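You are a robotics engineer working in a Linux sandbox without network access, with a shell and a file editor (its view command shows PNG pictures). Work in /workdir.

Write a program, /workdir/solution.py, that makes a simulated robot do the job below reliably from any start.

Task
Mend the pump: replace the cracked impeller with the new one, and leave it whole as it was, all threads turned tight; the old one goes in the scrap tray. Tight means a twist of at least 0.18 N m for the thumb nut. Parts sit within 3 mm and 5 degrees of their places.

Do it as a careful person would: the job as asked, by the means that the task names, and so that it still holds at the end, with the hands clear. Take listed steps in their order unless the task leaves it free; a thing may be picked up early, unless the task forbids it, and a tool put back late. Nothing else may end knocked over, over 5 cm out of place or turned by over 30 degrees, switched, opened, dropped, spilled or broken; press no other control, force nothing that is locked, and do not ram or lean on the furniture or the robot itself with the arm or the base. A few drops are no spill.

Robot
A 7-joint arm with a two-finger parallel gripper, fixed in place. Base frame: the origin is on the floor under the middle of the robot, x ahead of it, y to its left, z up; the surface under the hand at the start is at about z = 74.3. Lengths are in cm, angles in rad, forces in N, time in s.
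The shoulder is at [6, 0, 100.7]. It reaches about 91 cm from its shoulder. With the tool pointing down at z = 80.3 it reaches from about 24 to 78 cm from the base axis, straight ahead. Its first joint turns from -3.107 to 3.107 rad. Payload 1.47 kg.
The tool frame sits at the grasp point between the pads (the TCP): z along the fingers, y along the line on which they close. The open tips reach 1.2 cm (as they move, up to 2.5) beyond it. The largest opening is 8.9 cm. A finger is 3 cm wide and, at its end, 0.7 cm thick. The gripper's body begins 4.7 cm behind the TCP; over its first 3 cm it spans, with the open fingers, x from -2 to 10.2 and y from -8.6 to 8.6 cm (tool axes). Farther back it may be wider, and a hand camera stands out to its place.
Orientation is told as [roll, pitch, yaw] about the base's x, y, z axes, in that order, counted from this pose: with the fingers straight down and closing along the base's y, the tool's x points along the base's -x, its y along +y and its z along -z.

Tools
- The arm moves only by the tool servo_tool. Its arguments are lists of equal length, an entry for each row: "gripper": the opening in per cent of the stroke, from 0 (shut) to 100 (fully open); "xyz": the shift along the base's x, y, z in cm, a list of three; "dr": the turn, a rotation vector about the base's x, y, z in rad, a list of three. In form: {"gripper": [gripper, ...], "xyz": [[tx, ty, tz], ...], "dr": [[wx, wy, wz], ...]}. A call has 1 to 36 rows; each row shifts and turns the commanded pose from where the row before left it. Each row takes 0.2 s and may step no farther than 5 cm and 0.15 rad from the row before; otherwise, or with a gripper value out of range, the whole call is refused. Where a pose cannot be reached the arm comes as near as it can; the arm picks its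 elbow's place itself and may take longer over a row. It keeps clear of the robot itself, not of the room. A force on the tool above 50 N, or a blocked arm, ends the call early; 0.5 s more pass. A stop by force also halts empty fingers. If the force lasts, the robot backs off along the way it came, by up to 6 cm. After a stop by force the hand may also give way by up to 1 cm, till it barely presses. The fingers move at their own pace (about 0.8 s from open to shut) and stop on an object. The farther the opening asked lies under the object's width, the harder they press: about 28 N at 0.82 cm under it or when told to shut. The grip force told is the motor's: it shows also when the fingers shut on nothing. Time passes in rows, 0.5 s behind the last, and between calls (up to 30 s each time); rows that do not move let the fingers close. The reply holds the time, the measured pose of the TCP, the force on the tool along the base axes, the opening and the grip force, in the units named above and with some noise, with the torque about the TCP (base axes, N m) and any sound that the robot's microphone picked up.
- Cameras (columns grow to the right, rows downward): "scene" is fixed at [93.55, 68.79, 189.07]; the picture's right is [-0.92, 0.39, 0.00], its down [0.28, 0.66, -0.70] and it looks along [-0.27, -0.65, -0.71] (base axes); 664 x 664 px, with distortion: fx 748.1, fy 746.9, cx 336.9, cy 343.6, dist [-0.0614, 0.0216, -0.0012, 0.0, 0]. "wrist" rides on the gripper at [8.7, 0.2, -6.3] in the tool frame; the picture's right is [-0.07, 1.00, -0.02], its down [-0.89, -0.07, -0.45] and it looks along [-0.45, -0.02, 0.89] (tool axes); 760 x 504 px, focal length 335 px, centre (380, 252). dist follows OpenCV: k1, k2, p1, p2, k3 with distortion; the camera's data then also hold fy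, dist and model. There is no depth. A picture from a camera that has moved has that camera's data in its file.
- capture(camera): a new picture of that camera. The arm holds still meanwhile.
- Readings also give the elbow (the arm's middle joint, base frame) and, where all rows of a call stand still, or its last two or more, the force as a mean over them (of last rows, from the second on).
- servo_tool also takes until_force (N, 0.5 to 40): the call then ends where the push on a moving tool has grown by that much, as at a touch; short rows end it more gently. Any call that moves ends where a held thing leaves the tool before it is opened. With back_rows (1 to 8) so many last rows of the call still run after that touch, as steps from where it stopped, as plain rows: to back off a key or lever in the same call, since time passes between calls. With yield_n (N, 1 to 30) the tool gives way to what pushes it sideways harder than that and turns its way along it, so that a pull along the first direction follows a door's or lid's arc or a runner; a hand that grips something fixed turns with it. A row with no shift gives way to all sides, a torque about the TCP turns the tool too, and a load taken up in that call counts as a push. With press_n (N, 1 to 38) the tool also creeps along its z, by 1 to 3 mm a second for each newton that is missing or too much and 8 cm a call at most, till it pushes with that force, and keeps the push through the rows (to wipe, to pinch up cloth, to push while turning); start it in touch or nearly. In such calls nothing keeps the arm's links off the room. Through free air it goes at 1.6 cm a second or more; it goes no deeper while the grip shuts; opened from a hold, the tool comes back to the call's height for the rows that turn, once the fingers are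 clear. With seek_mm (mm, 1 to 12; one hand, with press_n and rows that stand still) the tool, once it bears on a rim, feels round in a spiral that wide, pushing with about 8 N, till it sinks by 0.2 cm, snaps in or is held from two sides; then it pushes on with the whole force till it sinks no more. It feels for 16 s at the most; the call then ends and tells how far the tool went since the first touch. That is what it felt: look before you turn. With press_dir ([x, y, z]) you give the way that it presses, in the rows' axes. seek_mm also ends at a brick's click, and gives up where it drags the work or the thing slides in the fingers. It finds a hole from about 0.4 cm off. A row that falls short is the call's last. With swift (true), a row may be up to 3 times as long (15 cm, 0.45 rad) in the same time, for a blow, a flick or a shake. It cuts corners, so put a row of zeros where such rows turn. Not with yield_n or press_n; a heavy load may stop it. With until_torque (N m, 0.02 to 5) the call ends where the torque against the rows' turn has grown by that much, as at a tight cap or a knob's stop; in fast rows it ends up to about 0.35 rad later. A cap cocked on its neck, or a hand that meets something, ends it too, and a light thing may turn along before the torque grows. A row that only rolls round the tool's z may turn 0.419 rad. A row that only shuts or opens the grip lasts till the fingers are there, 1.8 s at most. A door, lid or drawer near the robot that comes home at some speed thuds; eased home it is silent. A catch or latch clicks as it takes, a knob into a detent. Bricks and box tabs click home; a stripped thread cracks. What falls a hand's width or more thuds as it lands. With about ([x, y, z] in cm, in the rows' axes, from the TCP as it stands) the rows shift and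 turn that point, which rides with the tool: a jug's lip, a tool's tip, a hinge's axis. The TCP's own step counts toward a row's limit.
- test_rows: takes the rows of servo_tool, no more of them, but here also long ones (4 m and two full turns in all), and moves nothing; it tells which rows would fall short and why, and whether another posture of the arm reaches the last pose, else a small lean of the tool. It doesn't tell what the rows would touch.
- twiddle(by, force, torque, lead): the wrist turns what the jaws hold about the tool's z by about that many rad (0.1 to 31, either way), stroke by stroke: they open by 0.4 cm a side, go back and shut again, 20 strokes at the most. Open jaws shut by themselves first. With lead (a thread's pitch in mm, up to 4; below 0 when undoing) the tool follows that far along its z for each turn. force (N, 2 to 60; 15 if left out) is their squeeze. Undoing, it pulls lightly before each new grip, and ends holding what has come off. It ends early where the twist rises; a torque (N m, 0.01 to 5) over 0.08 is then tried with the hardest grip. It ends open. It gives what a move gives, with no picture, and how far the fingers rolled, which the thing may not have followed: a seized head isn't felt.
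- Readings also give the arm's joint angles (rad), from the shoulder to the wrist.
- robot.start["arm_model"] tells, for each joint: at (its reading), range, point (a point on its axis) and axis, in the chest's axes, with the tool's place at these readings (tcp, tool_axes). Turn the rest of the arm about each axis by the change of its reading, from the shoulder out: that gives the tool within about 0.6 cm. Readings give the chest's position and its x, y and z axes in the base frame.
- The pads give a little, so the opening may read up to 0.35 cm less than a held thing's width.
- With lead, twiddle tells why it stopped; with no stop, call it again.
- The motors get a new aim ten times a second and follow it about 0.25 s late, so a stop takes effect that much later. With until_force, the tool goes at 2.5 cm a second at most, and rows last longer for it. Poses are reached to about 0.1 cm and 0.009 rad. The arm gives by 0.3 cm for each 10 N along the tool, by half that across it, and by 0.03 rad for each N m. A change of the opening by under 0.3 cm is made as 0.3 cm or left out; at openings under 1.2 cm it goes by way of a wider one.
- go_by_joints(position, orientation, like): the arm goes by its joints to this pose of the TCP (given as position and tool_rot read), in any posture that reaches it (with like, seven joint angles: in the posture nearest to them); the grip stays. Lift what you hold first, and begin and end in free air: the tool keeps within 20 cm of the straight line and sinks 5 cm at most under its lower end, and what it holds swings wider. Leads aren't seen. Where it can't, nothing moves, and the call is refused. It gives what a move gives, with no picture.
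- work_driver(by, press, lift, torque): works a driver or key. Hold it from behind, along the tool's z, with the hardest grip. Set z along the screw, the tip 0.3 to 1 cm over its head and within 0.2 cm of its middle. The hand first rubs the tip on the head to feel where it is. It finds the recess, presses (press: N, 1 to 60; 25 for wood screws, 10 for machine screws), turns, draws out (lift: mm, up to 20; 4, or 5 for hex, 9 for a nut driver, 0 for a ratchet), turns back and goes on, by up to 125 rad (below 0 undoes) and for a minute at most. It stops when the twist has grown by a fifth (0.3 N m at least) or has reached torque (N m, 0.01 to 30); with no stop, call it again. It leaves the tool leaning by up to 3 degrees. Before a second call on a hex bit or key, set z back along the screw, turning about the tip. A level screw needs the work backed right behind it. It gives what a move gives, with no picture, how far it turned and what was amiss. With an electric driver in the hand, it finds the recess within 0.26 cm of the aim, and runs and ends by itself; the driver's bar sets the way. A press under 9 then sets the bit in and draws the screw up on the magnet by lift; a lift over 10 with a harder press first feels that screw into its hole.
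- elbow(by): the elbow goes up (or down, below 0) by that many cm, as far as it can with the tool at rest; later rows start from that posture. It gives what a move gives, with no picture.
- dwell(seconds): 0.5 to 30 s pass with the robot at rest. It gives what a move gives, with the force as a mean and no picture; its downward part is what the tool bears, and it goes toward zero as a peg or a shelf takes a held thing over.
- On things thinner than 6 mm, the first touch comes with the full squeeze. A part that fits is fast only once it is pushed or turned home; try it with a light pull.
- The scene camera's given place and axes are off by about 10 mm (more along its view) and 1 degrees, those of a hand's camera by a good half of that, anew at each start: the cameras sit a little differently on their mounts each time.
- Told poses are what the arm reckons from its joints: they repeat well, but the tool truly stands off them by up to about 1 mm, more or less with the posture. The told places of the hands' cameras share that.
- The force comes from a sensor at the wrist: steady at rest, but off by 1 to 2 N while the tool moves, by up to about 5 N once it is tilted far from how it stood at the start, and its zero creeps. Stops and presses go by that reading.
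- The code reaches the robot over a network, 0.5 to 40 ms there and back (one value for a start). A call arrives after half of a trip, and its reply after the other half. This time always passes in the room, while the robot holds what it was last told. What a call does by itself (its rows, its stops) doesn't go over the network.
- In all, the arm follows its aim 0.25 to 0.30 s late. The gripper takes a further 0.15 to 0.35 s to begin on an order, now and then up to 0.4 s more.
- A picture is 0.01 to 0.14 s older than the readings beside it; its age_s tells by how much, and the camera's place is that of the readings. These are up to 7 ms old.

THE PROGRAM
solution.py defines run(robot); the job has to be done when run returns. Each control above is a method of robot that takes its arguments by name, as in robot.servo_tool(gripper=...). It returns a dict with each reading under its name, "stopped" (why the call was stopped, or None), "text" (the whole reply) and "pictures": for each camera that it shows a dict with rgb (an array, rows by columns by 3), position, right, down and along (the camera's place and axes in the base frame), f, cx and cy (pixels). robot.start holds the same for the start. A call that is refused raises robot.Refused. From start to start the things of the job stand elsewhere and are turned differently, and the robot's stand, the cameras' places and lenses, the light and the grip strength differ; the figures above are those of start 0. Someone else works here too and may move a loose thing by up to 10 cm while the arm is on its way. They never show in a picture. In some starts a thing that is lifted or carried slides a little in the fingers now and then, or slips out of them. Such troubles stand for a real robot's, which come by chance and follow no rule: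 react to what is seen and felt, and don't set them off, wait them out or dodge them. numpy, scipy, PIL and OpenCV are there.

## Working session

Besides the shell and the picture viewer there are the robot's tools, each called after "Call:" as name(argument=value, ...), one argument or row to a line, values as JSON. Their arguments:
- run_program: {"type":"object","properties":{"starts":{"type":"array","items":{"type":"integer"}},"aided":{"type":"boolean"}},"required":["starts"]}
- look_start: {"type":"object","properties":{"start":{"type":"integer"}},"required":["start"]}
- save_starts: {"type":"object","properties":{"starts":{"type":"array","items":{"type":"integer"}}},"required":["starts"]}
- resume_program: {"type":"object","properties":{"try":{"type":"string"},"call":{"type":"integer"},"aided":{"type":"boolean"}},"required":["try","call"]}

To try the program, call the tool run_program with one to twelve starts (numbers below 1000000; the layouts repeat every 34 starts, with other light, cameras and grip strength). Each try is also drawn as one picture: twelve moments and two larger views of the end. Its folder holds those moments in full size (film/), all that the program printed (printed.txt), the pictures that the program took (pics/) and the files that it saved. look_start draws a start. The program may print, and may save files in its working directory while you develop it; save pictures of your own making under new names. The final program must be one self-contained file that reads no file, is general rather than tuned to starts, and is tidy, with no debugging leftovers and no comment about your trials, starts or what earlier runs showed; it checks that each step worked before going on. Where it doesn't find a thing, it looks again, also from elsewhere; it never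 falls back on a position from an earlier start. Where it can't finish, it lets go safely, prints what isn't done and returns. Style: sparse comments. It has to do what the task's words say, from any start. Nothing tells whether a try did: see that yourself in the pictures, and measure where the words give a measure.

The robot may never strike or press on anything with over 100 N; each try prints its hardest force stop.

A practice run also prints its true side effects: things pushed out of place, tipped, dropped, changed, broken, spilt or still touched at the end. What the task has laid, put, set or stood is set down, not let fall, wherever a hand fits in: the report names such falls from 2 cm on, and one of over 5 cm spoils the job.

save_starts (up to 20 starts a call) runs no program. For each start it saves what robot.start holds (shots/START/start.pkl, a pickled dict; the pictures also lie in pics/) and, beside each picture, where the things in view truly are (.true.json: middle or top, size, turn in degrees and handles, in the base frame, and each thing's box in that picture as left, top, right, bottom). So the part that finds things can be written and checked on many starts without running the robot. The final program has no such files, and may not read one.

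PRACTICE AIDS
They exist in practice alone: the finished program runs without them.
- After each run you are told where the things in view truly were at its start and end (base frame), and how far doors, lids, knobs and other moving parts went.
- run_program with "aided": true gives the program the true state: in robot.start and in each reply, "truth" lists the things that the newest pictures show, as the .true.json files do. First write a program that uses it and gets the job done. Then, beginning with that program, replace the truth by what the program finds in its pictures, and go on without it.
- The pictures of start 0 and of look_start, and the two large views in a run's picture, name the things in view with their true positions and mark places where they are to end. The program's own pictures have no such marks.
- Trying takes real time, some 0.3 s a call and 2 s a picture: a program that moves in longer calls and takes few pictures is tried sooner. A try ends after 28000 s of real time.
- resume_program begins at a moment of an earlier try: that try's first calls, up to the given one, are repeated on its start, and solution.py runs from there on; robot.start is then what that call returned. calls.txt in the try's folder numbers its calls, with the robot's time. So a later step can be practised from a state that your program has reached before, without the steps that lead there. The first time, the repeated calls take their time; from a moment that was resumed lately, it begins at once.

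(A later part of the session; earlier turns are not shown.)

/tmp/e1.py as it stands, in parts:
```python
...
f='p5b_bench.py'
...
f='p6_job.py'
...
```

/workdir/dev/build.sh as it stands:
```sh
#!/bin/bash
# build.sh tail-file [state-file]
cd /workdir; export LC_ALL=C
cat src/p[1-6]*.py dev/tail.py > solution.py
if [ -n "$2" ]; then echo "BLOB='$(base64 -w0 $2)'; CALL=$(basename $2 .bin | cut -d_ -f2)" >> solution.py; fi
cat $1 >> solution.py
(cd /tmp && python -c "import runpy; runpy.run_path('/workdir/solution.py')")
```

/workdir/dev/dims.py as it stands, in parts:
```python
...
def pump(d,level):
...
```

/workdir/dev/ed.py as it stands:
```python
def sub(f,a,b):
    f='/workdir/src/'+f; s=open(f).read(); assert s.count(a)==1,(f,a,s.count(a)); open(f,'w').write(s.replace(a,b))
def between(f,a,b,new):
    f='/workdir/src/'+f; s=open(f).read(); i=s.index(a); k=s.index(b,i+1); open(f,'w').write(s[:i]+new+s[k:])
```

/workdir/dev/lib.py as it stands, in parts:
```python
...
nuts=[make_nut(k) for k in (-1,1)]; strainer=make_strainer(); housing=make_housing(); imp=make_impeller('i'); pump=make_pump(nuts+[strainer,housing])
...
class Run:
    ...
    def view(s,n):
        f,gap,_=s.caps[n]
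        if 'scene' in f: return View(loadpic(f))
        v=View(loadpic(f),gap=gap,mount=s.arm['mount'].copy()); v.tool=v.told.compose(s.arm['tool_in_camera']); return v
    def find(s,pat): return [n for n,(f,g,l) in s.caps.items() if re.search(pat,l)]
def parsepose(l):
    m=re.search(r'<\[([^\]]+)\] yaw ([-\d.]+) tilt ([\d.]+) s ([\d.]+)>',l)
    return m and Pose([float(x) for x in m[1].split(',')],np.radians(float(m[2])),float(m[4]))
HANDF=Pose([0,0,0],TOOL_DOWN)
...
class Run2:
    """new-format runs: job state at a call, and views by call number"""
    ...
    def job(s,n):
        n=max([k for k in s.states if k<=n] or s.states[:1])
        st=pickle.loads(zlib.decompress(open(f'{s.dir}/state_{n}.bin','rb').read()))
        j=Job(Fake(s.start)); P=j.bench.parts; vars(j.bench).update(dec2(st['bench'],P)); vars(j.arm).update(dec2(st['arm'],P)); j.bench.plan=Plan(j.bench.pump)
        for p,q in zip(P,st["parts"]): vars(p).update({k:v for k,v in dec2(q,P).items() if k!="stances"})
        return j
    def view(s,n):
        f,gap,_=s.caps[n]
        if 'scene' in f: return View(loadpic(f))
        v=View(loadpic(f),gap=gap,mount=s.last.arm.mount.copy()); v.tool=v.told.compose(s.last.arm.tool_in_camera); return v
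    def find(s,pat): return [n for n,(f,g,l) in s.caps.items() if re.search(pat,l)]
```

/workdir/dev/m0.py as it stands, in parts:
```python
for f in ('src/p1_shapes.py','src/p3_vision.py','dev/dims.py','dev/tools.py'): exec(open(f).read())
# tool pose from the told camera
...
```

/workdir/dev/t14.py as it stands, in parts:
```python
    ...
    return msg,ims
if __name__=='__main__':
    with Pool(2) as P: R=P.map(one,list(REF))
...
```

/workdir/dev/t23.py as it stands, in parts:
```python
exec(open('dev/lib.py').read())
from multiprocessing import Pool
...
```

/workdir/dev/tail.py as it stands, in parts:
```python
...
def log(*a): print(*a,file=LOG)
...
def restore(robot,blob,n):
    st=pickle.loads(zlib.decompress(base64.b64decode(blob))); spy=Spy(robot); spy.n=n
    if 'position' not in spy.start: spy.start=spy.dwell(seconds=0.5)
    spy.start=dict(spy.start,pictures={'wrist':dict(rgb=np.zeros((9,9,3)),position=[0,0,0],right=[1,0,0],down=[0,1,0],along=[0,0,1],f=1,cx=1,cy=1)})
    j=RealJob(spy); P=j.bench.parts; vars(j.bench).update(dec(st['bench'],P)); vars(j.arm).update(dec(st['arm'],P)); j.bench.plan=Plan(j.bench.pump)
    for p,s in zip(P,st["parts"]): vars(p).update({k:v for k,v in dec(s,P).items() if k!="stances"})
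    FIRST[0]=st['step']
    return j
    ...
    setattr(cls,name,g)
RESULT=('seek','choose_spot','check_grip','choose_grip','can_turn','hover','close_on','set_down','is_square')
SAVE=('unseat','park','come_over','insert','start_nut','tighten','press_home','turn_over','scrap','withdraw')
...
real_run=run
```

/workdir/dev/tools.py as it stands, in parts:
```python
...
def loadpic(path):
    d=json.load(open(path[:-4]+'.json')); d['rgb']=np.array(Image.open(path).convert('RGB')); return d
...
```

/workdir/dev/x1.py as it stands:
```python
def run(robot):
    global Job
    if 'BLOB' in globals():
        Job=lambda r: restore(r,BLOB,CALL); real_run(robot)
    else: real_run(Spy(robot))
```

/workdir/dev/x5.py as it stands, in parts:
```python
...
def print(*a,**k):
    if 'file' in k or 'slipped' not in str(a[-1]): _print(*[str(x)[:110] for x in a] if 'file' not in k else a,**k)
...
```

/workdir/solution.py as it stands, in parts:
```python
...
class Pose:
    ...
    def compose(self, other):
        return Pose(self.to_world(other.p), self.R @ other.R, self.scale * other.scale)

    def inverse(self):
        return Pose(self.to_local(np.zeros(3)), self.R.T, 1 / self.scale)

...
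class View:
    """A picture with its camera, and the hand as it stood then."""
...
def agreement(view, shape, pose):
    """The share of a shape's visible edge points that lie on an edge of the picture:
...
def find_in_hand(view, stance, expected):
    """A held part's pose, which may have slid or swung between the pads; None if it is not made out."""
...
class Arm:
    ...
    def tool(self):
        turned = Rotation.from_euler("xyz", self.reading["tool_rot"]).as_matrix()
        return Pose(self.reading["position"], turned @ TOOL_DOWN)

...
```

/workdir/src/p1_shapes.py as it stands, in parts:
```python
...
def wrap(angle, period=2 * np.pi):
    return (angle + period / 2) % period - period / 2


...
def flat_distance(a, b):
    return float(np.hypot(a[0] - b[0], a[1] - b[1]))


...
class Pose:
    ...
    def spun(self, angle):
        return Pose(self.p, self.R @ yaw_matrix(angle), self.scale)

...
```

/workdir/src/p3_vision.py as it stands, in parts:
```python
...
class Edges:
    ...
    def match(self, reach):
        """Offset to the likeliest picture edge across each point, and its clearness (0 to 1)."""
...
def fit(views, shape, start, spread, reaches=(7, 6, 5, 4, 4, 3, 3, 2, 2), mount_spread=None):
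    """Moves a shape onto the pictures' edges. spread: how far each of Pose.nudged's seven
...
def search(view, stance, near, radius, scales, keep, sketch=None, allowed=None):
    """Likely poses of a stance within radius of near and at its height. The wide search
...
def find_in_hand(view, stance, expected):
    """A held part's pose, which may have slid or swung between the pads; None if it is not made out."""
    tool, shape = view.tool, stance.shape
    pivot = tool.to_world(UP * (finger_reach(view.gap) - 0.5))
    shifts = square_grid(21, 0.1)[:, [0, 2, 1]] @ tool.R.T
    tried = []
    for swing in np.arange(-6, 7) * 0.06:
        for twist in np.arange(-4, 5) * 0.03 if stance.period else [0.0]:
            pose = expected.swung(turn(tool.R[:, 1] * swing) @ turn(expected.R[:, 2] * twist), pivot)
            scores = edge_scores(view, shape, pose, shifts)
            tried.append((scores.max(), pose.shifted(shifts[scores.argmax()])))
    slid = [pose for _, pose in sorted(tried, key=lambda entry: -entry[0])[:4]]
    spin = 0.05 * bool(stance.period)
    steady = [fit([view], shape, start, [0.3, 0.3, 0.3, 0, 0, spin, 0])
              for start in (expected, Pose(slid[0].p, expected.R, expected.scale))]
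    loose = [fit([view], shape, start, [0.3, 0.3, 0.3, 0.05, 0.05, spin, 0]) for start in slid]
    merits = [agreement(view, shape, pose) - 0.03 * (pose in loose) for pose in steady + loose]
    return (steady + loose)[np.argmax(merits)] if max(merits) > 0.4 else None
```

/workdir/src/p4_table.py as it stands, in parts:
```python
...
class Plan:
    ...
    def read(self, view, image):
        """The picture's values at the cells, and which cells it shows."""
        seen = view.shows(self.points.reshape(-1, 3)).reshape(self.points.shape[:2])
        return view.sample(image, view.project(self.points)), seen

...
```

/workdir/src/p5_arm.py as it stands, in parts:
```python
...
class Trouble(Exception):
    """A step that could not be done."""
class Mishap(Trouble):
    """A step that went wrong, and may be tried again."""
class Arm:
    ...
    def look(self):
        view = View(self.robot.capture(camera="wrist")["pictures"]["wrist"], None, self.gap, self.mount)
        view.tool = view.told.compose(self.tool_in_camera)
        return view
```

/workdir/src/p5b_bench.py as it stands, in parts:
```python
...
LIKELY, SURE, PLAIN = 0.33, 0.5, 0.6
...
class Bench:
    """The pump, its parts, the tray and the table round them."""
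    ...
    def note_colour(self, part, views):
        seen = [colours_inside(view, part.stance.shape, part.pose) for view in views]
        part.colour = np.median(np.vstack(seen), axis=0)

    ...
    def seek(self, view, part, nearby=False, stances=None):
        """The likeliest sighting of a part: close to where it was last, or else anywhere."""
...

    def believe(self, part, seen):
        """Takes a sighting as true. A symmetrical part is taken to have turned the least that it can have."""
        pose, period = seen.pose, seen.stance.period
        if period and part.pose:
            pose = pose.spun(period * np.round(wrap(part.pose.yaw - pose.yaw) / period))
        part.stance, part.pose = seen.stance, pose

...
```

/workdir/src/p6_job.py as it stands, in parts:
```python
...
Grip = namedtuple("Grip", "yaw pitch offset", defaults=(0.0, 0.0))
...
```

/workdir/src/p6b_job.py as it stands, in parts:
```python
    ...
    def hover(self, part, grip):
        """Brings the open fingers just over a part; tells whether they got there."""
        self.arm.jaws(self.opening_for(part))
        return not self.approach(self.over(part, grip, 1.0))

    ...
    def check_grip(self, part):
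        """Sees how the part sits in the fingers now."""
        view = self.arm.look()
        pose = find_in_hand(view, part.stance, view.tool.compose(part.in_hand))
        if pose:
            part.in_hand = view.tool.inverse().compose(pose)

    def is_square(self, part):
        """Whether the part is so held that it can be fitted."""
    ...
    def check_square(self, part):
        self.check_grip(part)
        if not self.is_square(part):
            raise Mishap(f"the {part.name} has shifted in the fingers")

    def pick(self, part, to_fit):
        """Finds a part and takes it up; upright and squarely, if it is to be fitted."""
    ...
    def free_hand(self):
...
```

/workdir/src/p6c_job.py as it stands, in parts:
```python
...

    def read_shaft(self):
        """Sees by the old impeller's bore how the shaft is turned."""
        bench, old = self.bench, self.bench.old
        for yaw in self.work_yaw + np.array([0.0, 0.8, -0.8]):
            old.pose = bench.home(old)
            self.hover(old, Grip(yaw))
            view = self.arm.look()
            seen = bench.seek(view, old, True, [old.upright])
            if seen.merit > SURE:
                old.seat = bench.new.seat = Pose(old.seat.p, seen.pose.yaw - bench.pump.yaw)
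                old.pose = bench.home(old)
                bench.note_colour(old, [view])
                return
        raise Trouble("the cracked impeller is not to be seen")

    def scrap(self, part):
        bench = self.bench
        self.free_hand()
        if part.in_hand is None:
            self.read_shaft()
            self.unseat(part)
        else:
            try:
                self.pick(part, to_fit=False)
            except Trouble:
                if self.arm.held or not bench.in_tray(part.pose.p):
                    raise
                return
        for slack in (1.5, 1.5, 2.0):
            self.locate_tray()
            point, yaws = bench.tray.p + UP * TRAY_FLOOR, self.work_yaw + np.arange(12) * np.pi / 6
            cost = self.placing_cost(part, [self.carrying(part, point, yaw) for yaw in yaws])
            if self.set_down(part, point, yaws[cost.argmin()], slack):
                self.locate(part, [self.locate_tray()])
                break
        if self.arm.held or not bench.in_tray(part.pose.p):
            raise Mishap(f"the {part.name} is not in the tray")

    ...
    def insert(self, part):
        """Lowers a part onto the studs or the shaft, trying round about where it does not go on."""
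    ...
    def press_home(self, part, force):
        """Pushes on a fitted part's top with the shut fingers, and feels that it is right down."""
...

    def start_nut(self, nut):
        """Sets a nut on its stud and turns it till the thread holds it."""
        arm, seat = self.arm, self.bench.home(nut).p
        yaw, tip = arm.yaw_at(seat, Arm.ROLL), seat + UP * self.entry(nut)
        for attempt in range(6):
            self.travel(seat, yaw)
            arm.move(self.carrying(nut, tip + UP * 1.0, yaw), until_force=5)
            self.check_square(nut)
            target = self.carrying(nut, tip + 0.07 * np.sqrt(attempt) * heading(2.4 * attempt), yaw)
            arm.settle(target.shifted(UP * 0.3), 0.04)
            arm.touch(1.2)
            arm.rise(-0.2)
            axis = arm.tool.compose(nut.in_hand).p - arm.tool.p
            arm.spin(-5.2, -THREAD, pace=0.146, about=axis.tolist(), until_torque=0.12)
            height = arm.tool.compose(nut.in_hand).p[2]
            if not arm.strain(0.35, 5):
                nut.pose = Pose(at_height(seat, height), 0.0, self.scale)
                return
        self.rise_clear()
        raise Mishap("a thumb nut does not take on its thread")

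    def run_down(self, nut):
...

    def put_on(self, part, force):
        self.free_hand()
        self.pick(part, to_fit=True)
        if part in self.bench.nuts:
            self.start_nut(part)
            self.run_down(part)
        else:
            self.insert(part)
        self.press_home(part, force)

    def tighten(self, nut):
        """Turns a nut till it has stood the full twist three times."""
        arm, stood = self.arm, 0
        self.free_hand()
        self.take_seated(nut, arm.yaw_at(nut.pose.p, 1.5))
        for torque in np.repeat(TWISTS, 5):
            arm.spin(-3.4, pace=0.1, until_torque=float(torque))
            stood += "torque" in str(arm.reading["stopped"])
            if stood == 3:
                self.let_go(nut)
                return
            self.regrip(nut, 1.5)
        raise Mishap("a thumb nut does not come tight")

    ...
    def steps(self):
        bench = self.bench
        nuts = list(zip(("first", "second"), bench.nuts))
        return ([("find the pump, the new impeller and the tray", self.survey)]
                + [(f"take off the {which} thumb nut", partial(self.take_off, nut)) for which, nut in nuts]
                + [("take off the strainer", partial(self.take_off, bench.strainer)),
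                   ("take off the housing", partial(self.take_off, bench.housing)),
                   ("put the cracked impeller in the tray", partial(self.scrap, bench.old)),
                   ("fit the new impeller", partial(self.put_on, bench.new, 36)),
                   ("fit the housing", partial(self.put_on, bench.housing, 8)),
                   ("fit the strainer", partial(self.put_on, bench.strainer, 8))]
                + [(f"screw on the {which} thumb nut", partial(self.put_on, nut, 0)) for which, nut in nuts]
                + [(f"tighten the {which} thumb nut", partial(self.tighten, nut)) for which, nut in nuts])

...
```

Call:
run_program(
  starts=[5024,5025,5026,5027,5028,5029,5030,5031,5032,5033,5034,5035],
)

```text
start 5024: the program ran to its end; ended at 880 s after 487 calls; force stops 0; side effects: none; picture: runs/039_start5024/film.png
truly, at the start (base frame, cm): new impeller middle [50.4, -13.5, 75.9], turned 51.0 degrees; pump housing middle [57.7, -25.0, 88.8], turned -132.0 degrees; pump strainer middle [59.4, -26.5, 90.7], turned -132.0 degrees; thumb nut middle [63.7, -21.7, 90.6], turned -132.0 degrees; thumb nut middle [55.1, -31.4, 90.6], turned -132.0 degrees; sump scrap top [46.6, -40.0, 75.0], turned -98.0 degrees; scrap tray middle [46.6, -40.0, 75.8], turned -98.0 degrees
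truly, at the end (base frame, cm): pump housing middle [57.7, -25.0, 88.8], turned -132.0 degrees; pump strainer middle [59.4, -26.5, 90.7], turned -132.0 degrees; thumb nut middle [63.7, -21.7, 90.6], turned 149.0 degrees; thumb nut middle [55.1, -31.4, 90.6], turned 149.0 degrees; cracked impeller middle [46.5, -40.3, 76.3], turned -12.0 degrees; sump scrap top [46.6, -40.0, 75.0], turned -98.0 degrees; scrap tray middle [46.6, -40.0, 75.8], turned -98.0 degrees
The pump is mended, and the cracked impeller is in the scrap tray.

start 5025: the program ran to its end; ended at 978 s after 508 calls; force stops 0; side effects: none; picture: runs/039_start5025/film.png
truly, at the start (base frame, cm): new impeller middle [32.9, -25.4, 75.1], turned -168.0 degrees; pump housing middle [48.6, -35.8, 87.3], turned -136.0 degrees; pump strainer middle [50.1, -37.4, 89.0], turned -136.0 degrees; thumb nut middle [54.4, -33.1, 89.0], turned -136.0 degrees; thumb nut middle [45.7, -41.6, 89.0], turned -136.0 degrees; sump scrap top [25.6, -48.7, 74.3], turned -172.0 degrees
truly, at the end (base frame, cm): pump housing middle [48.6, -35.8, 87.3], turned -136.0 degrees; pump strainer middle [50.0, -37.4, 89.0], turned -136.0 degrees; thumb nut middle [54.4, -33.1, 89.0], turned -83.0 degrees; thumb nut middle [45.7, -41.6, 89.0], turned -47.0 degrees; cracked impeller middle [25.7, -48.8, 75.5], turned -111.0 degrees; sump scrap top [25.6, -48.7, 74.3], turned -172.0 degrees; scrap tray middle [25.6, -48.7, 75.1], turned -172.0 degrees; leaflet middle [81.8, -41.9, 86.2], turned -149.0 degrees
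The pump is mended, and the cracked impeller is in the scrap tray.

start 5026: the program ran to its end; ended at 826 s after 449 calls; force stops 0; side effects: none; picture: runs/039_start5026/film.png
truly, at the start (base frame, cm): new impeller middle [22.4, -38.6, 75.5], turned 128.0 degrees; pump housing middle [41.3, -44.8, 88.7], turned -140.0 degrees; pump strainer middle [42.8, -46.6, 90.6], turned -140.0 degrees; thumb nut middle [47.9, -42.3, 90.5], turned -140.0 degrees; thumb nut middle [37.8, -50.8, 90.5], turned -140.0 degrees; sump scrap top [29.8, -63.3, 74.6], turned -138.0 degrees
truly, at the end (base frame, cm): pump housing middle [41.4, -44.7, 88.7], turned -140.0 degrees; pump strainer middle [42.8, -46.5, 90.6], turned -140.0 degrees; thumb nut middle [47.9, -42.3, 90.5], turned -47.0 degrees; thumb nut middle [37.8, -50.8, 90.5], turned -53.0 degrees; cracked impeller middle [29.7, -63.3, 75.9], turned -170.0 degrees; sump scrap top [29.8, -63.3, 74.6], turned -138.0 degrees; scrap tray middle [29.8, -63.3, 75.4], turned -138.0 degrees; leaflet middle [74.8, -54.1, 87.1], turned -133.0 degrees
The pump is mended, and the cracked impeller is in the scrap tray.

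start 5027: the program ran to its end; ended at 1014 s after 583 calls; force stops 0; side effects: none; picture: runs/039_start5027/film.png
truly, at the start (base frame, cm): new impeller middle [23.3, -46.1, 75.4], turned 104.0 degrees; pump housing middle [51.0, -37.0, 88.8], turned -131.0 degrees; pump strainer middle [52.8, -38.5, 90.7], turned -131.0 degrees; thumb nut middle [57.2, -33.4, 90.6], turned -131.0 degrees; thumb nut middle [48.3, -43.6, 90.6], turned -131.0 degrees; sump scrap top [38.5, -58.7, 74.4], turned -154.0 degrees
truly, at the end (base frame, cm): pump housing middle [51.0, -37.0, 88.8], turned -131.0 degrees; pump strainer middle [52.7, -38.6, 90.7], turned -119.0 degrees; thumb nut middle [57.2, -33.4, 90.7], turned -94.0 degrees; thumb nut middle [48.3, -43.6, 90.7], turned -98.0 degrees; cracked impeller middle [38.4, -58.6, 75.8], turned -131.0 degrees; sump scrap top [38.5, -58.7, 74.4], turned -154.0 degrees; scrap tray middle [38.5, -58.7, 75.3], turned -154.0 degrees; leaflet middle [84.0, -34.8, 86.6], turned -114.0 degrees
The pump is mended, and the cracked impeller is in the scrap tray.

start 5028: the program ran to its end; ended at 918 s after 510 calls; force stops 0; side effects: none; picture: runs/039_start5028/film.png
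truly, at the start (base frame, cm): new impeller middle [33.5, -35.3, 74.3], turned -27.0 degrees; pump housing middle [57.7, -34.5, 86.2], turned -133.0 degrees; pump strainer middle [59.2, -35.9, 87.8], turned -133.0 degrees; thumb nut middle [63.3, -31.5, 87.8], turned -133.0 degrees; thumb nut middle [55.1, -40.2, 87.8], turned -133.0 degrees; sump scrap top [41.6, -47.3, 73.4], turned 90.0 degrees
truly, at the end (base frame, cm): pump housing middle [57.6, -34.5, 86.2], turned -133.0 degrees; pump strainer middle [59.1, -35.9, 87.9], turned -133.0 degrees; thumb nut middle [63.3, -31.5, 87.8], turned 48.0 degrees; thumb nut middle [55.1, -40.2, 87.8], turned 58.0 degrees; cracked impeller middle [41.8, -47.1, 74.6], turned -103.0 degrees; sump scrap top [41.6, -47.3, 73.4], turned 90.0 degrees; scrap tray middle [41.6, -47.3, 74.3], turned 90.0 degrees; leaflet middle [86.0, -36.0, 85.5], turned -133.0 degrees
The pump is mended, and the cracked impeller is in the scrap tray.

start 5029: the program ran to its end; ended at 891 s after 475 calls; force stops 0; side effects: none; picture: runs/039_start5029/film.png
truly, at the start (base frame, cm): new impeller middle [12.9, -46.2, 75.4], turned -106.0 degrees; pump housing middle [35.0, -50.4, 88.5], turned -150.0 degrees; pump strainer middle [36.2, -52.4, 90.4], turned -150.0 degrees; thumb nut middle [41.9, -49.0, 90.4], turned -150.0 degrees; thumb nut middle [30.5, -55.7, 90.4], turned -150.0 degrees; sump scrap top [17.9, -61.6, 74.4], turned 139.0 degrees
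truly, at the end (base frame, cm): pump housing middle [35.0, -50.3, 88.6], turned -150.0 degrees; pump strainer middle [36.2, -52.4, 90.4], turned -150.0 degrees; thumb nut middle [41.9, -49.0, 90.4], turned -29.0 degrees; thumb nut middle [30.5, -55.7, 90.4], turned -27.0 degrees; cracked impeller middle [17.8, -61.7, 75.7], turned 150.0 degrees; sump scrap top [17.9, -61.6, 74.4], turned 139.0 degrees; scrap tray middle [17.9, -61.6, 75.2], turned 139.0 degrees
The pump is mended, and the cracked impeller is in the scrap tray.

start 5030: the program ran to its end; ended at 968 s after 522 calls; force stops 0; side effects: none; picture: runs/039_start5030/film.png
truly, at the start (base frame, cm): new impeller middle [23.4, -39.9, 76.2], turned -165.0 degrees; pump housing middle [41.8, -44.2, 88.7], turned -141.0 degrees; pump strainer middle [43.2, -45.9, 90.5], turned -141.0 degrees; thumb nut middle [48.1, -41.9, 90.5], turned -141.0 degrees; thumb nut middle [38.3, -49.9, 90.5], turned -141.0 degrees; sump scrap top [31.5, -60.2, 75.3], turned 50.0 degrees
truly, at the end (base frame, cm): pump housing middle [41.8, -44.2, 88.7], turned -141.0 degrees; pump strainer middle [43.2, -45.8, 90.5], turned -141.0 degrees; thumb nut middle [48.1, -41.9, 90.5], turned 175.0 degrees; thumb nut middle [38.3, -49.9, 90.5], turned 179.0 degrees; cracked impeller middle [31.5, -60.4, 76.6], turned 159.0 degrees; sump scrap top [31.5, -60.2, 75.3], turned 50.0 degrees; scrap tray middle [31.5, -60.2, 76.2], turned 50.0 degrees; leaflet middle [76.4, -43.2, 87.6], turned -134.0 degrees
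The pump is mended, and the cracked impeller is in the scrap tray.

start 5031: the program ran to its end; ended at 1397 s after 643 calls; force stops 0; side effects: none; picture: runs/039_start5031/film.png
truly, at the start (base frame, cm): new impeller middle [32.2, -48.7, 75.4], turned -101.0 degrees; pump housing middle [50.2, -32.9, 88.2], turned -132.0 degrees; pump strainer middle [51.9, -34.4, 90.1], turned -132.0 degrees; thumb nut middle [56.2, -29.7, 90.0], turned -132.0 degrees; thumb nut middle [47.6, -39.2, 90.0], turned -132.0 degrees; sump scrap top [45.6, -57.2, 74.5], turned -145.0 degrees
truly, at the end (base frame, cm): pump housing middle [50.2, -32.9, 88.2], turned -132.0 degrees; pump strainer middle [51.9, -34.4, 90.1], turned -132.0 degrees; thumb nut middle [56.2, -29.7, 90.0], turned -112.0 degrees; thumb nut middle [47.6, -39.2, 90.0], turned -42.0 degrees; cracked impeller middle [45.6, -57.4, 75.8], turned -132.0 degrees; sump scrap top [45.6, -57.2, 74.5], turned -145.0 degrees; scrap tray middle [45.6, -57.2, 75.3], turned -145.0 degrees
The pump is mended, and the cracked impeller is in the scrap tray.

start 5032: the program ran to its end; ended at 900 s after 493 calls; force stops 0; side effects: none; picture: runs/039_start5032/film.png
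truly, at the start (base frame, cm): new impeller middle [24.9, -33.9, 75.6], turned 53.0 degrees; pump housing middle [58.3, -28.2, 89.0], turned -133.0 degrees; pump strainer middle [60.0, -29.8, 90.9], turned -133.0 degrees; thumb nut middle [64.7, -24.9, 90.9], turned -133.0 degrees; thumb nut middle [55.4, -34.6, 90.9], turned -133.0 degrees; sump scrap top [41.4, -40.6, 74.7], turned -129.0 degrees; scrap tray middle [41.4, -40.6, 75.5], turned -129.0 degrees
truly, at the end (base frame, cm): pump housing middle [58.3, -28.2, 89.0], turned -134.0 degrees; pump strainer middle [60.0, -29.8, 90.9], turned -134.0 degrees; thumb nut middle [64.7, -24.9, 90.9], turned -53.0 degrees; thumb nut middle [55.4, -34.6, 90.9], turned -55.0 degrees; cracked impeller middle [41.2, -40.7, 76.0], turned -103.0 degrees; sump scrap top [41.4, -40.6, 74.7], turned -129.0 degrees; scrap tray middle [41.4, -40.6, 75.5], turned -129.0 degrees
The pump is mended, and the cracked impeller is in the scrap tray.

start 5033: the program ran to its end; ended at 927 s after 494 calls; force stops 0; side effects: none; picture: runs/039_start5033/film.png
truly, at the start (base frame, cm): new impeller middle [22.3, -37.0, 74.9], turned -13.0 degrees; pump housing middle [49.6, -23.8, 87.1], turned -121.0 degrees; pump strainer middle [51.4, -24.9, 88.8], turned -121.0 degrees; thumb nut middle [54.6, -19.7, 88.8], turned -121.0 degrees; thumb nut middle [48.2, -30.1, 88.8], turned -121.0 degrees; sump scrap top [38.6, -42.0, 74.1], turned -27.0 degrees
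truly, at the end (base frame, cm): pump housing middle [49.6, -23.8, 87.1], turned -121.0 degrees; pump strainer middle [51.4, -24.9, 88.8], turned -121.0 degrees; thumb nut middle [54.6, -19.7, 88.8], turned -74.0 degrees; thumb nut middle [48.2, -30.1, 88.8], turned -66.0 degrees; cracked impeller middle [38.6, -42.1, 75.3], turned -122.0 degrees; sump scrap top [38.6, -42.0, 74.1], turned -27.0 degrees; scrap tray middle [38.6, -42.0, 75.0], turned -27.0 degrees; leaflet middle [78.5, -20.7, 86.8], turned -113.0 degrees
The pump is mended, and the cracked impeller is in the scrap tray.

start 5034: the program ran to its end; ended at 899 s after 473 calls; force stops 0; side effects: none; picture: runs/039_start5034/film.png
truly, at the start (base frame, cm): new impeller middle [12.0, -47.8, 75.7], turned 136.0 degrees; pump housing middle [37.1, -45.2, 88.0], turned -142.0 degrees; pump strainer middle [38.4, -46.9, 89.8], turned -142.0 degrees; thumb nut middle [43.3, -43.1, 89.7], turned -142.0 degrees; thumb nut middle [33.5, -50.7, 89.7], turned -142.0 degrees; sump scrap top [17.4, -62.4, 74.9], turned -128.0 degrees
truly, at the end (base frame, cm): pump housing middle [37.1, -45.2, 88.0], turned -142.0 degrees; pump strainer middle [38.5, -46.8, 89.8], turned -142.0 degrees; thumb nut middle [43.3, -43.1, 89.7], turned -56.0 degrees; thumb nut middle [33.5, -50.7, 89.7], turned -53.0 degrees; cracked impeller middle [17.3, -62.4, 76.1], turned -22.0 degrees; sump scrap top [17.4, -62.4, 74.9], turned -128.0 degrees; scrap tray middle [17.4, -62.4, 75.7], turned -128.0 degrees; leaflet middle [69.4, -46.0, 86.8], turned -133.0 degrees
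The pump is mended, and the cracked impeller is in the scrap tray.

start 5035: the program ran to its end; ended at 960 s after 517 calls; force stops 0; side effects: none; picture: runs/039_start5035/film.png
truly, at the start (base frame, cm): new impeller middle [12.2, -43.9, 74.4], turned -79.0 degrees; pump housing middle [41.2, -42.1, 87.1], turned -146.0 degrees; pump strainer middle [42.4, -43.9, 88.8], turned -146.0 degrees; thumb nut middle [47.7, -40.4, 88.8], turned -146.0 degrees; thumb nut middle [37.1, -47.5, 88.8], turned -146.0 degrees; sump scrap top [24.7, -56.7, 73.5], turned -168.0 degrees
truly, at the end (base frame, cm): pump housing middle [41.1, -42.0, 87.1], turned -146.0 degrees; pump strainer middle [42.3, -43.9, 88.8], turned -146.0 degrees; thumb nut middle [47.7, -40.4, 88.8], turned 149.0 degrees; thumb nut middle [37.1, -47.5, 88.8], turned 163.0 degrees; cracked impeller middle [24.7, -56.5, 74.8], turned -116.0 degrees; sump scrap top [24.7, -56.7, 73.5], turned -168.0 degrees; scrap tray middle [24.7, -56.7, 74.4], turned -168.0 degrees
The pump is mended, and the cracked impeller is in the scrap tray.
```

```bash
cd /workdir && grep dwell runs/039_*/calls.txt; ls runs/039_start5027/pics/*.png | wc -l; grep -c capture runs/039_start5027/calls.txt; grep capture runs/039_start5027/calls.txt | awk '{printf "%s@%d ",$1,$2}'
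```

```text
runs/039_start5025/calls.txt:171 382.8 s dwell
runs/039_start5031/calls.txt:419 791.0 s dwell
41
39
2@17 4@22 6@24 8@26 10@28 12@30 14@32 16@39 81@183 159@317 178@354 194@390 203@414 222@432 224@433 231@451 233@453 237@466 248@480 250@483 293@524 297@535 309@551 311@554 328@579 332@590 340@602 342@604 352@613 362@623 372@632 380@640 392@651 416@675 420@686 432@703 482@817 486@832 495@846 
```

View /workdir/runs/039_start5027/film.png

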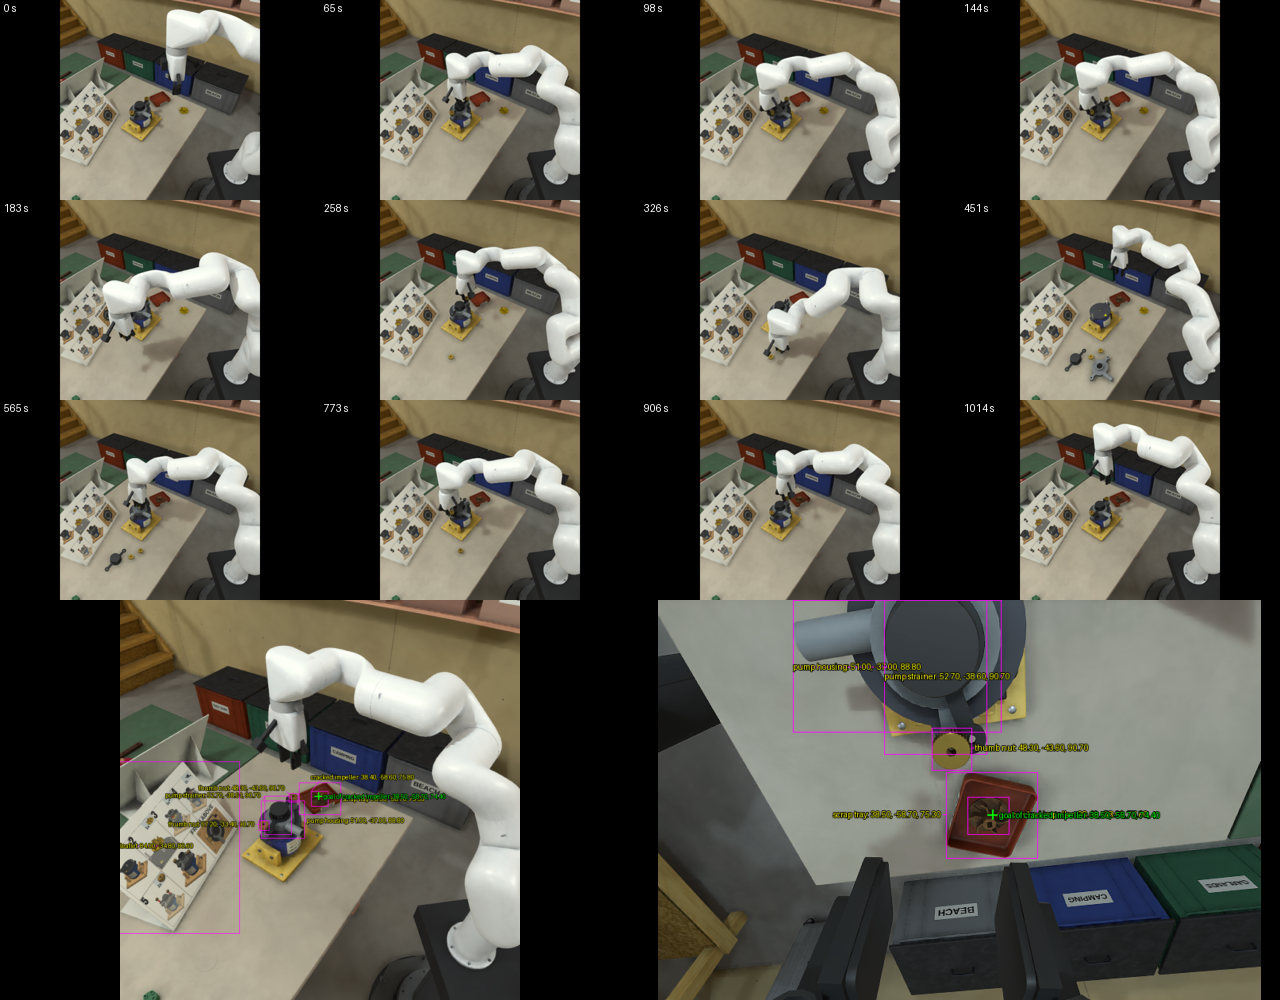

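```bash
cd /workdir && cat > dev/t24.py <<'E'
exec(open('dev/lib.py').read())
d='runs/039_start5027'
pics=sorted((f for f in glob.glob(d+'/pics/*.png') if '/000_' not in f),key=lambda f:int(f.split('/')[-1].split('_')[0]))
calls=[int(l.split()[0]) for l in open(d+'/calls.txt') if 'capture' in l]
P=dict(zip(calls,pics))
if __name__=='__main__':
    ims=[cv2.putText(cv2.resize(loadpic(P[n])['rgb'],(570,378)),str(n),(5,20),0,0.7,(255,0,255),2) for n in (332,340,342,352,362,372,380,392,432)]
    Image.fromarray(np.vstack([np.hstack(ims[i:i+3]) for i in (0,3,6)])).save('v/ins.png')
E
python dev/t24.py
```

```text
(no output)
```

View /workdir/v/ins.png

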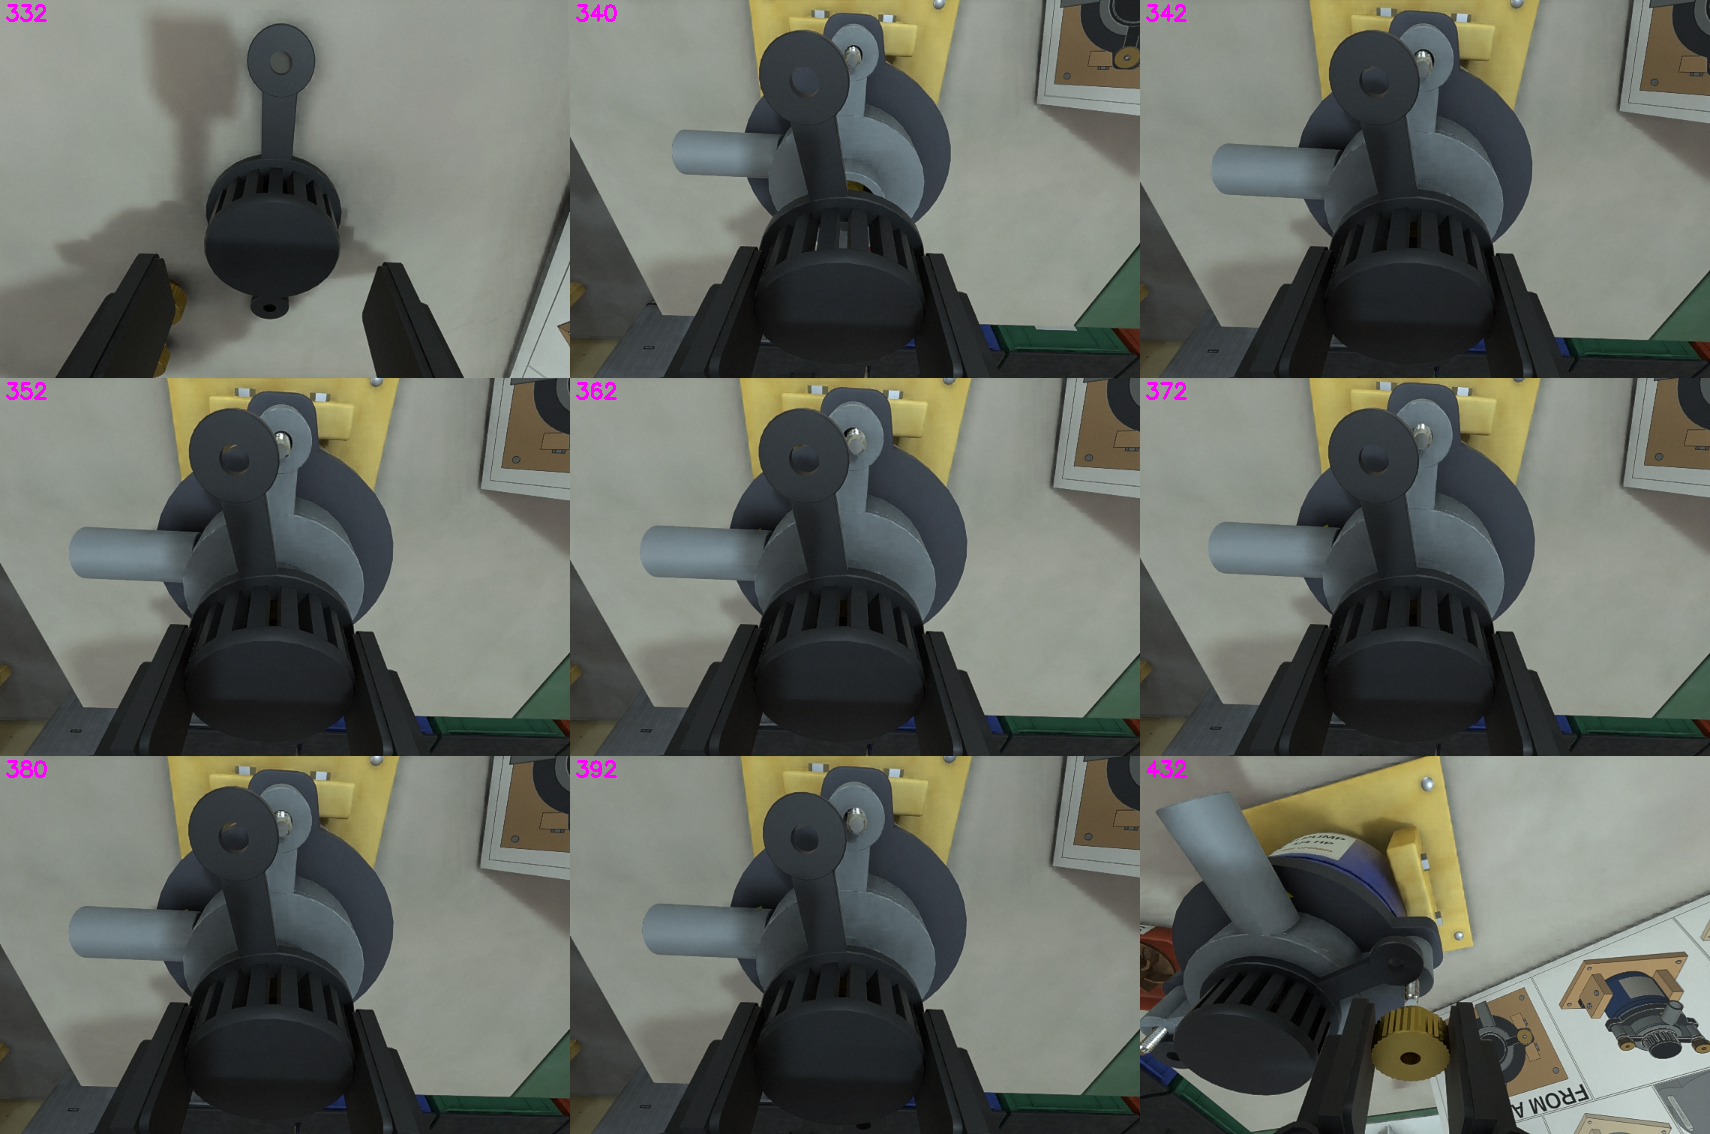

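```bash
cd /workdir && dev/build.sh dev/x1.py; grep capture runs/039_start5031/calls.txt | awk '{printf "%s@%d ",$1,$2}'
```

```text
2@17 4@21 6@23 8@25 10@28 12@30 14@31 16@38 82@180 147@305 163@338 182@378 191@402 208@421 210@423 217@440 219@442 223@455 234@471 236@473 278@515 282@526 291@538 293@541 312@570 316@582 324@593 326@595 344@619 348@631 360@649 404@757 408@771 422@792 424@825 426@858 428@892 430@913 436@947 440@962 445@981 450@990 454@1003 459@1011 463@1021 466@1025 477@1043 484@1062 487@1071 495@1084 502@1101 505@1111 515@1125 522@1142 525@1151 528@1155 538@1170 545@1187 548@1215 558@1231 
```

Call:
run_program(
  starts=[5027,5031],
  aided=true,
)

```text
start 5027: the program ran to its end; ended at 970 s after 511 calls; force stops 0; side effects: none; picture: runs/040_start5027/film.png
truly, at the start (base frame, cm): new impeller middle [23.3, -46.1, 75.4], turned 104.0 degrees; pump housing middle [51.0, -37.0, 88.8], turned -131.0 degrees; pump strainer middle [52.8, -38.5, 90.7], turned -131.0 degrees; thumb nut middle [57.2, -33.4, 90.6], turned -131.0 degrees; thumb nut middle [48.3, -43.6, 90.6], turned -131.0 degrees; sump scrap top [38.5, -58.7, 74.4], turned -154.0 degrees
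truly, at the end (base frame, cm): pump housing middle [51.0, -37.0, 88.8], turned -131.0 degrees; pump strainer middle [52.7, -38.5, 90.7], turned -131.0 degrees; thumb nut middle [57.2, -33.4, 90.7], turned -89.0 degrees; thumb nut middle [48.3, -43.6, 90.7], turned -90.0 degrees; cracked impeller middle [38.5, -58.6, 75.8], turned -131.0 degrees; sump scrap top [38.5, -58.7, 74.4], turned -154.0 degrees; scrap tray middle [38.5, -58.7, 75.3], turned -154.0 degrees; leaflet middle [84.0, -34.8, 86.6], turned -114.0 degrees
The pump is mended, and the cracked impeller is in the scrap tray.

start 5031: the simulator could not run this start; take another
```

```bash
cd /workdir && cp /tmp/final_v1.py solution.py; grep -h "check_grip strainer" runs/03[123]_*/log.txt runs/040_*/log.txt | sed -E 's/.*yaw ([-0-9.]+) tilt ([0-9.]+).*/\1/' | awk '{y=$1; if(y>90)y-=180; if(y<-90)y+=180; printf "%.0f\n",y}' | sort -n | uniq -c | tr '\n' ';'; echo; grep -v "^  #" runs/040_start5027/log.txt | grep -A12 "STEP 8" | cut -c1-130
cat > dev/t25.py <<'E'
exec(open('dev/t24.py').read().replace("__name__=='__main__'","0"))
r=Run2(40,5027)
n0=r.find('check_grip strainer')[1]
j=r.job(n0); p=j.bench.strainer; print(HANDF.compose(p.in_hand)); gap=r.caps[n0][1]
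for n in (340,342,352,362,372,380,392):
    v=View(loadpic(P[n]),gap=gap,mount=r.last.arm.mount.copy()); v.tool=v.told.compose(r.last.arm.tool_in_camera)
    t=time.time(); pose=find_in_hand(v,p.stance,v.tool.compose(p.in_hand))
    print(n,pose and (HANDF.compose(v.tool.inverse().compose(pose)),round(agreement(v,p.stance.shape,pose),2)),round(time.time()-t,1))
E
python dev/t25.py
```

```text
      1 -10;      3 -9;      1 -6;     49 -0;     53 0;      1 4;      2 5;      1 6;
=== STEP 8 fit the strainer @ 311
> come_over strainer [] @ 311
> locate strainer @ 311
< seek  strainer True [st0.00] = 0.83 st0.00 <[68.14, -14.76, 74.09] yaw 48.9 tilt 0.0 s 1.053>  
< choose_grip strainer [] = G(-2.29,0.00,0.00)  
< hover strainer G(-2.29,0.00,0.00) = True  
< seek  strainer = 0.14 st3.14 <[67.35, -15.36, 74.08] yaw 174.0 tilt 0.0 s 1.053>  
> locate strainer @ 318
< seek  strainer True [st0.00] = 0.08 st0.00 <[67.76, -16.5, 74.08] yaw 90.0 tilt 0.0 s 1.053>  
< seek  strainer = 0.82 st0.00 <[71.49, -21.36, 74.09] yaw 52.5 tilt 0.0 s 1.053> (3.3s) 
< choose_grip strainer [] = G(-2.23,0.00,0.00)  
< hover strainer G(-2.23,0.00,0.00) = True  
< seek  strainer = 0.71 st0.00 <[71.52, -21.4, 74.14] yaw 52.5 tilt 0.0 s 1.053>  
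<[0.0, -0.01, -3.19] yaw -0.0 tilt 0.2 s 1.053>
340 None 0.4
342 None 0.4
352 None 0.4
362 None 0.4
372 None 0.4
380 None 0.4
392 None 0.4
```

```bash
cd /workdir && cat > /tmp/e.py <<'E'
exec(open('/workdir/dev/ed.py').read())
sub('p3_vision.py','np.arange(-4, 5) * 0.03 if stance.period','np.arange(-15, 16) * 0.03 if stance.period')
E
python /tmp/e.py; cat > dev/t26.py <<'E'
exec(open('dev/lib.py').read())
from multiprocessing import Pool
def work(d):
    m=re.match(r'runs/(\d+)_start(\d+)',d); out=[]
    r=Run2(int(m[1]),int(m[2])); rng=np.random.default_rng(int(m[2]))
    for n,(f,g,l) in r.caps.items():
        m=re.match(r'< check_grip (.*) = None',l)
        if not m: continue
        j=r.job(n); b=j.bench
        p={'thumb nutA':b.nuts[0],'thumb nutB':b.nuts[1]}.get(m[1]) or [q for q in b.parts if q.name==m[1]][0]
        logged=parsepose(l); tilt=float(re.search(r'tilt ([\d.]+)',l)[1])
        if p.stance is not p.upright or tilt>20: continue
        v=r.view(n); exp=v.tool.compose(HANDF.compose(logged))
        pose=find_in_hand(v,p.stance,exp.spun(rng.uniform(-0.4,0.4)*bool(p.stance.period)))
        if pose is None: out.append((d[5:],n,p.name,0,0,0)); continue
        h=HANDF.compose(v.tool.inverse().compose(pose))
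        out.append((d[5:],n,p.name,round(agreement(v,p.stance.shape,pose),2),round(flat_distance(h.p,logged.p),2),round(float(np.degrees(wrap(h.yaw-logged.yaw))),1)))
    return out
R=sum(Pool(2).map(work,sorted(glob.glob('runs/03[123]_start*'))),[])
for name in sorted({x[2] for x in R}):
    A=np.array([x[3:] for x in R if x[2]==name]); print(name,len(A),'merit',np.percentile(A[:,0],[0,2,10,50]).round(2),'dist',np.percentile(A[:,1],[50,90,100]).round(2),'yaw',np.percentile(abs(A[:,2]),[50,90,100]).round(1))
for x in R:
    if x[3]<0.5 or x[4]>0.08 or abs(x[5])>1: print(x)
E
OMP_NUM_THREADS=1 python dev/t26.py; python dev/t25.py
```

```text
cracked impeller 38 merit [0.69 0.71 0.73 0.78] dist [0.01 0.01 0.02] yaw [0.1 0.2 0.3]
housing 106 merit [0.64 0.67 0.71 0.76] dist [0.01 0.02 0.03] yaw [0.  0.1 0.1]
new impeller 70 merit [0.64 0.68 0.72 0.79] dist [0.01 0.02 0.03] yaw [0.1 0.3 0.5]
strainer 108 merit [0.5  0.57 0.62 0.69] dist [0.01 0.05 0.12] yaw [0.  0.1 0.7]
thumb nut 139 merit [0.67 0.7  0.75 0.81] dist [0.01 0.04 0.1 ] yaw [0.  0.  0.1]
('031_start36', 137, 'thumb nut', 0.86, 0.1, -0.0)
('031_start43', 176, 'strainer', 0.63, 0.09, -0.2)
('032_start65', 144, 'thumb nut', 0.87, 0.09, 0.0)
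('032_start69', 321, 'strainer', 0.66, 0.1, -0.0)
('032_start79', 318, 'strainer', 0.63, 0.12, -0.0)
('032_start83', 172, 'thumb nut', 0.81, 0.09, -0.0)
('033_start97', 355, 'thumb nut', 0.79, 0.1, 0.0)
<[0.0, -0.01, -3.19] yaw -0.0 tilt 0.2 s 1.053>
340 (<[-0.03, -0.0, -3.21] yaw 10.1 tilt 0.8 s 1.053>, 0.6) 1.1
342 (<[-0.03, -0.0, -3.21] yaw 10.1 tilt 0.3 s 1.053>, 0.64) 1.1
352 (<[-0.03, -0.01, -3.22] yaw 10.1 tilt 0.8 s 1.053>, 0.6) 1.0
362 (<[-0.02, -0.01, -3.21] yaw 10.1 tilt 0.0 s 1.053>, 0.6) 1.0
372 (<[-0.03, 0.0, -3.21] yaw 10.2 tilt 0.4 s 1.053>, 0.61) 1.1
380 (<[-0.02, -0.0, -3.21] yaw 10.2 tilt 0.0 s 1.053>, 0.61) 1.1
392 (<[0.13, 0.02, -3.2] yaw 10.9 tilt 4.9 s 1.053>, 0.65) 1.1
```

```bash
cd /workdir && cat > /tmp/e.py <<'E'
exec(open('/workdir/dev/ed.py').read())
sub('p6b_job.py','''        """Sees how the part sits in the fingers now."""''','''        """Sees how the part sits in the fingers now; tells whether it was made out."""''')
sub('p6b_job.py','''            part.in_hand = view.tool.inverse().compose(pose)
''','''            part.in_hand = view.tool.inverse().compose(pose)
        return bool(pose)
''')
sub('p6b_job.py','''        self.check_grip(part)
        if not self.is_square(part):
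            raise Mishap''','''        if not (self.check_grip(part) and self.is_square(part)):
            raise Mishap''')
sub('p3_vision.py','which may have slid or swung between the pads','which may have slid, swung or turned between the pads')
sub('p5b_bench.py','''    def believe(self, part, seen):''','''    def shows_seated(self, view, part):
        """Whether the view shows the part on its seat, neither shifted nor turned."""
        home, stance = self.home(part), part.upright
        poses = [fit([view], stance.shape, pose, [0.3, 0.3, 0.05, 0, 0, 0.1, 0])
                 for pose in [home] + search(view, stance, home.p, 1, (self.scale,), 2)]
        best = max(poses, key=lambda pose: agreement(view, stance.shape, pose))
        turned = wrap(best.yaw - home.yaw, stance.period / len(stance.aliases))
        return agreement(view, stance.shape, best) > LIKELY and flat_distance(best.p, home.p) < 0.3 and abs(turned) < 0.07

    def believe(self, part, seen):''')
sub('p5b_bench.py','''        return agreement(view, stance.shape, best) > LIKELY and flat_distance(best.p, home.p) < 0.3 and abs(turned) < 0.07
''','''        in_place = flat_distance(best.p, home.p) < 0.3 and abs(turned) < 0.07
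        return in_place and agreement(view, stance.shape, best) > LIKELY
''')
between('p6c_job.py','    def read_shaft(self):','    def scrap(','''    def seat_views(self, part):
        """Views from just over a part's seat, each from another side."""
        for yaw in self.work_yaw + np.array([0.0, 0.8, -0.8]):
            part.pose = self.bench.home(part)
            self.hover(part, Grip(yaw))
            yield self.arm.look()

    def read_shaft(self):
        """Sees by the old impeller's bore how the shaft is turned."""
        bench, old = self.bench, self.bench.old
        for view in self.seat_views(old):
            seen = bench.seek(view, old, True, [old.upright])
            if seen.merit > SURE:
                old.seat = bench.new.seat = Pose(old.seat.p, seen.pose.yaw - bench.pump.yaw)
                old.pose = bench.home(old)
                bench.note_colour(old, [view])
                return
        raise Trouble("the cracked impeller is not to be seen")

''')
between('p6c_job.py','    def put_on(self, part, force):','    def tighten(','''    def screw_on(self, nut):
        self.free_hand()
        self.pick(nut, to_fit=True)
        self.start_nut(nut)
        self.run_down(nut)
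        self.press_home(nut, 0)

''')
sub('p6c_job.py','''    def start_nut(self, nut):''','''    def put_on(self, part, force):
        self.free_hand()
        self.pick(part, to_fit=True)
        self.insert(part)
        self.press_home(part, force)
        if not any(self.bench.shows_seated(view, part) for view in self.seat_views(part)):
            raise Mishap(f"the {part.name} sits askew")

    def start_nut(self, nut):''')
sub('p6c_job.py','partial(self.put_on, nut, 0)','partial(self.screw_on, nut)')
E
python /tmp/e.py; sed -i "s/^RESULT=('seek',/RESULT=('shows_seated','seek',/" dev/tail.py
cat >> dev/tail.py <<'E'
_ss=Bench.shows_seated
def _ss2(self,view,part):
    home,st=self.home(part),part.upright
    b=fit([view],st.shape,home,[0.3,0.3,0.05,0,0,0.1,0]); log('seated',part,'%.2f'%agreement(view,st.shape,b),(b.p-home.p).round(2),'%.1f'%np.degrees(wrap(b.yaw-home.yaw)))
    return _ss(self,view,part)
Bench.shows_seated=_ss2
E
cat > dev/x7.py <<'E'
def run(robot):
    global Job
    j=restore(robot,BLOB,CALL); p=j.bench.strainer
    print('seated?',any(j.bench.shows_seated(v,p) for v in j.seat_views(p)))
    FIRST[0]=8; Job=lambda r:j; real_run(robot)
E
N=$(grep -m1 "STEP 9" runs/040_start5027/log.txt | awk '{print $NF}'); dev/build.sh dev/x7.py runs/040_start5027/state_$N.bin; sed -n 410,417p runs/039_start5027/calls.txt
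```

```text
410 670.4 s servo_tool
411 671.2 s servo_tool
412 671.9 s servo_tool
413 672.7 s servo_tool
414 673.9 s servo_tool
415 674.9 s go_by_joints
416 675.0 s capture
417 676.5 s servo_tool
```

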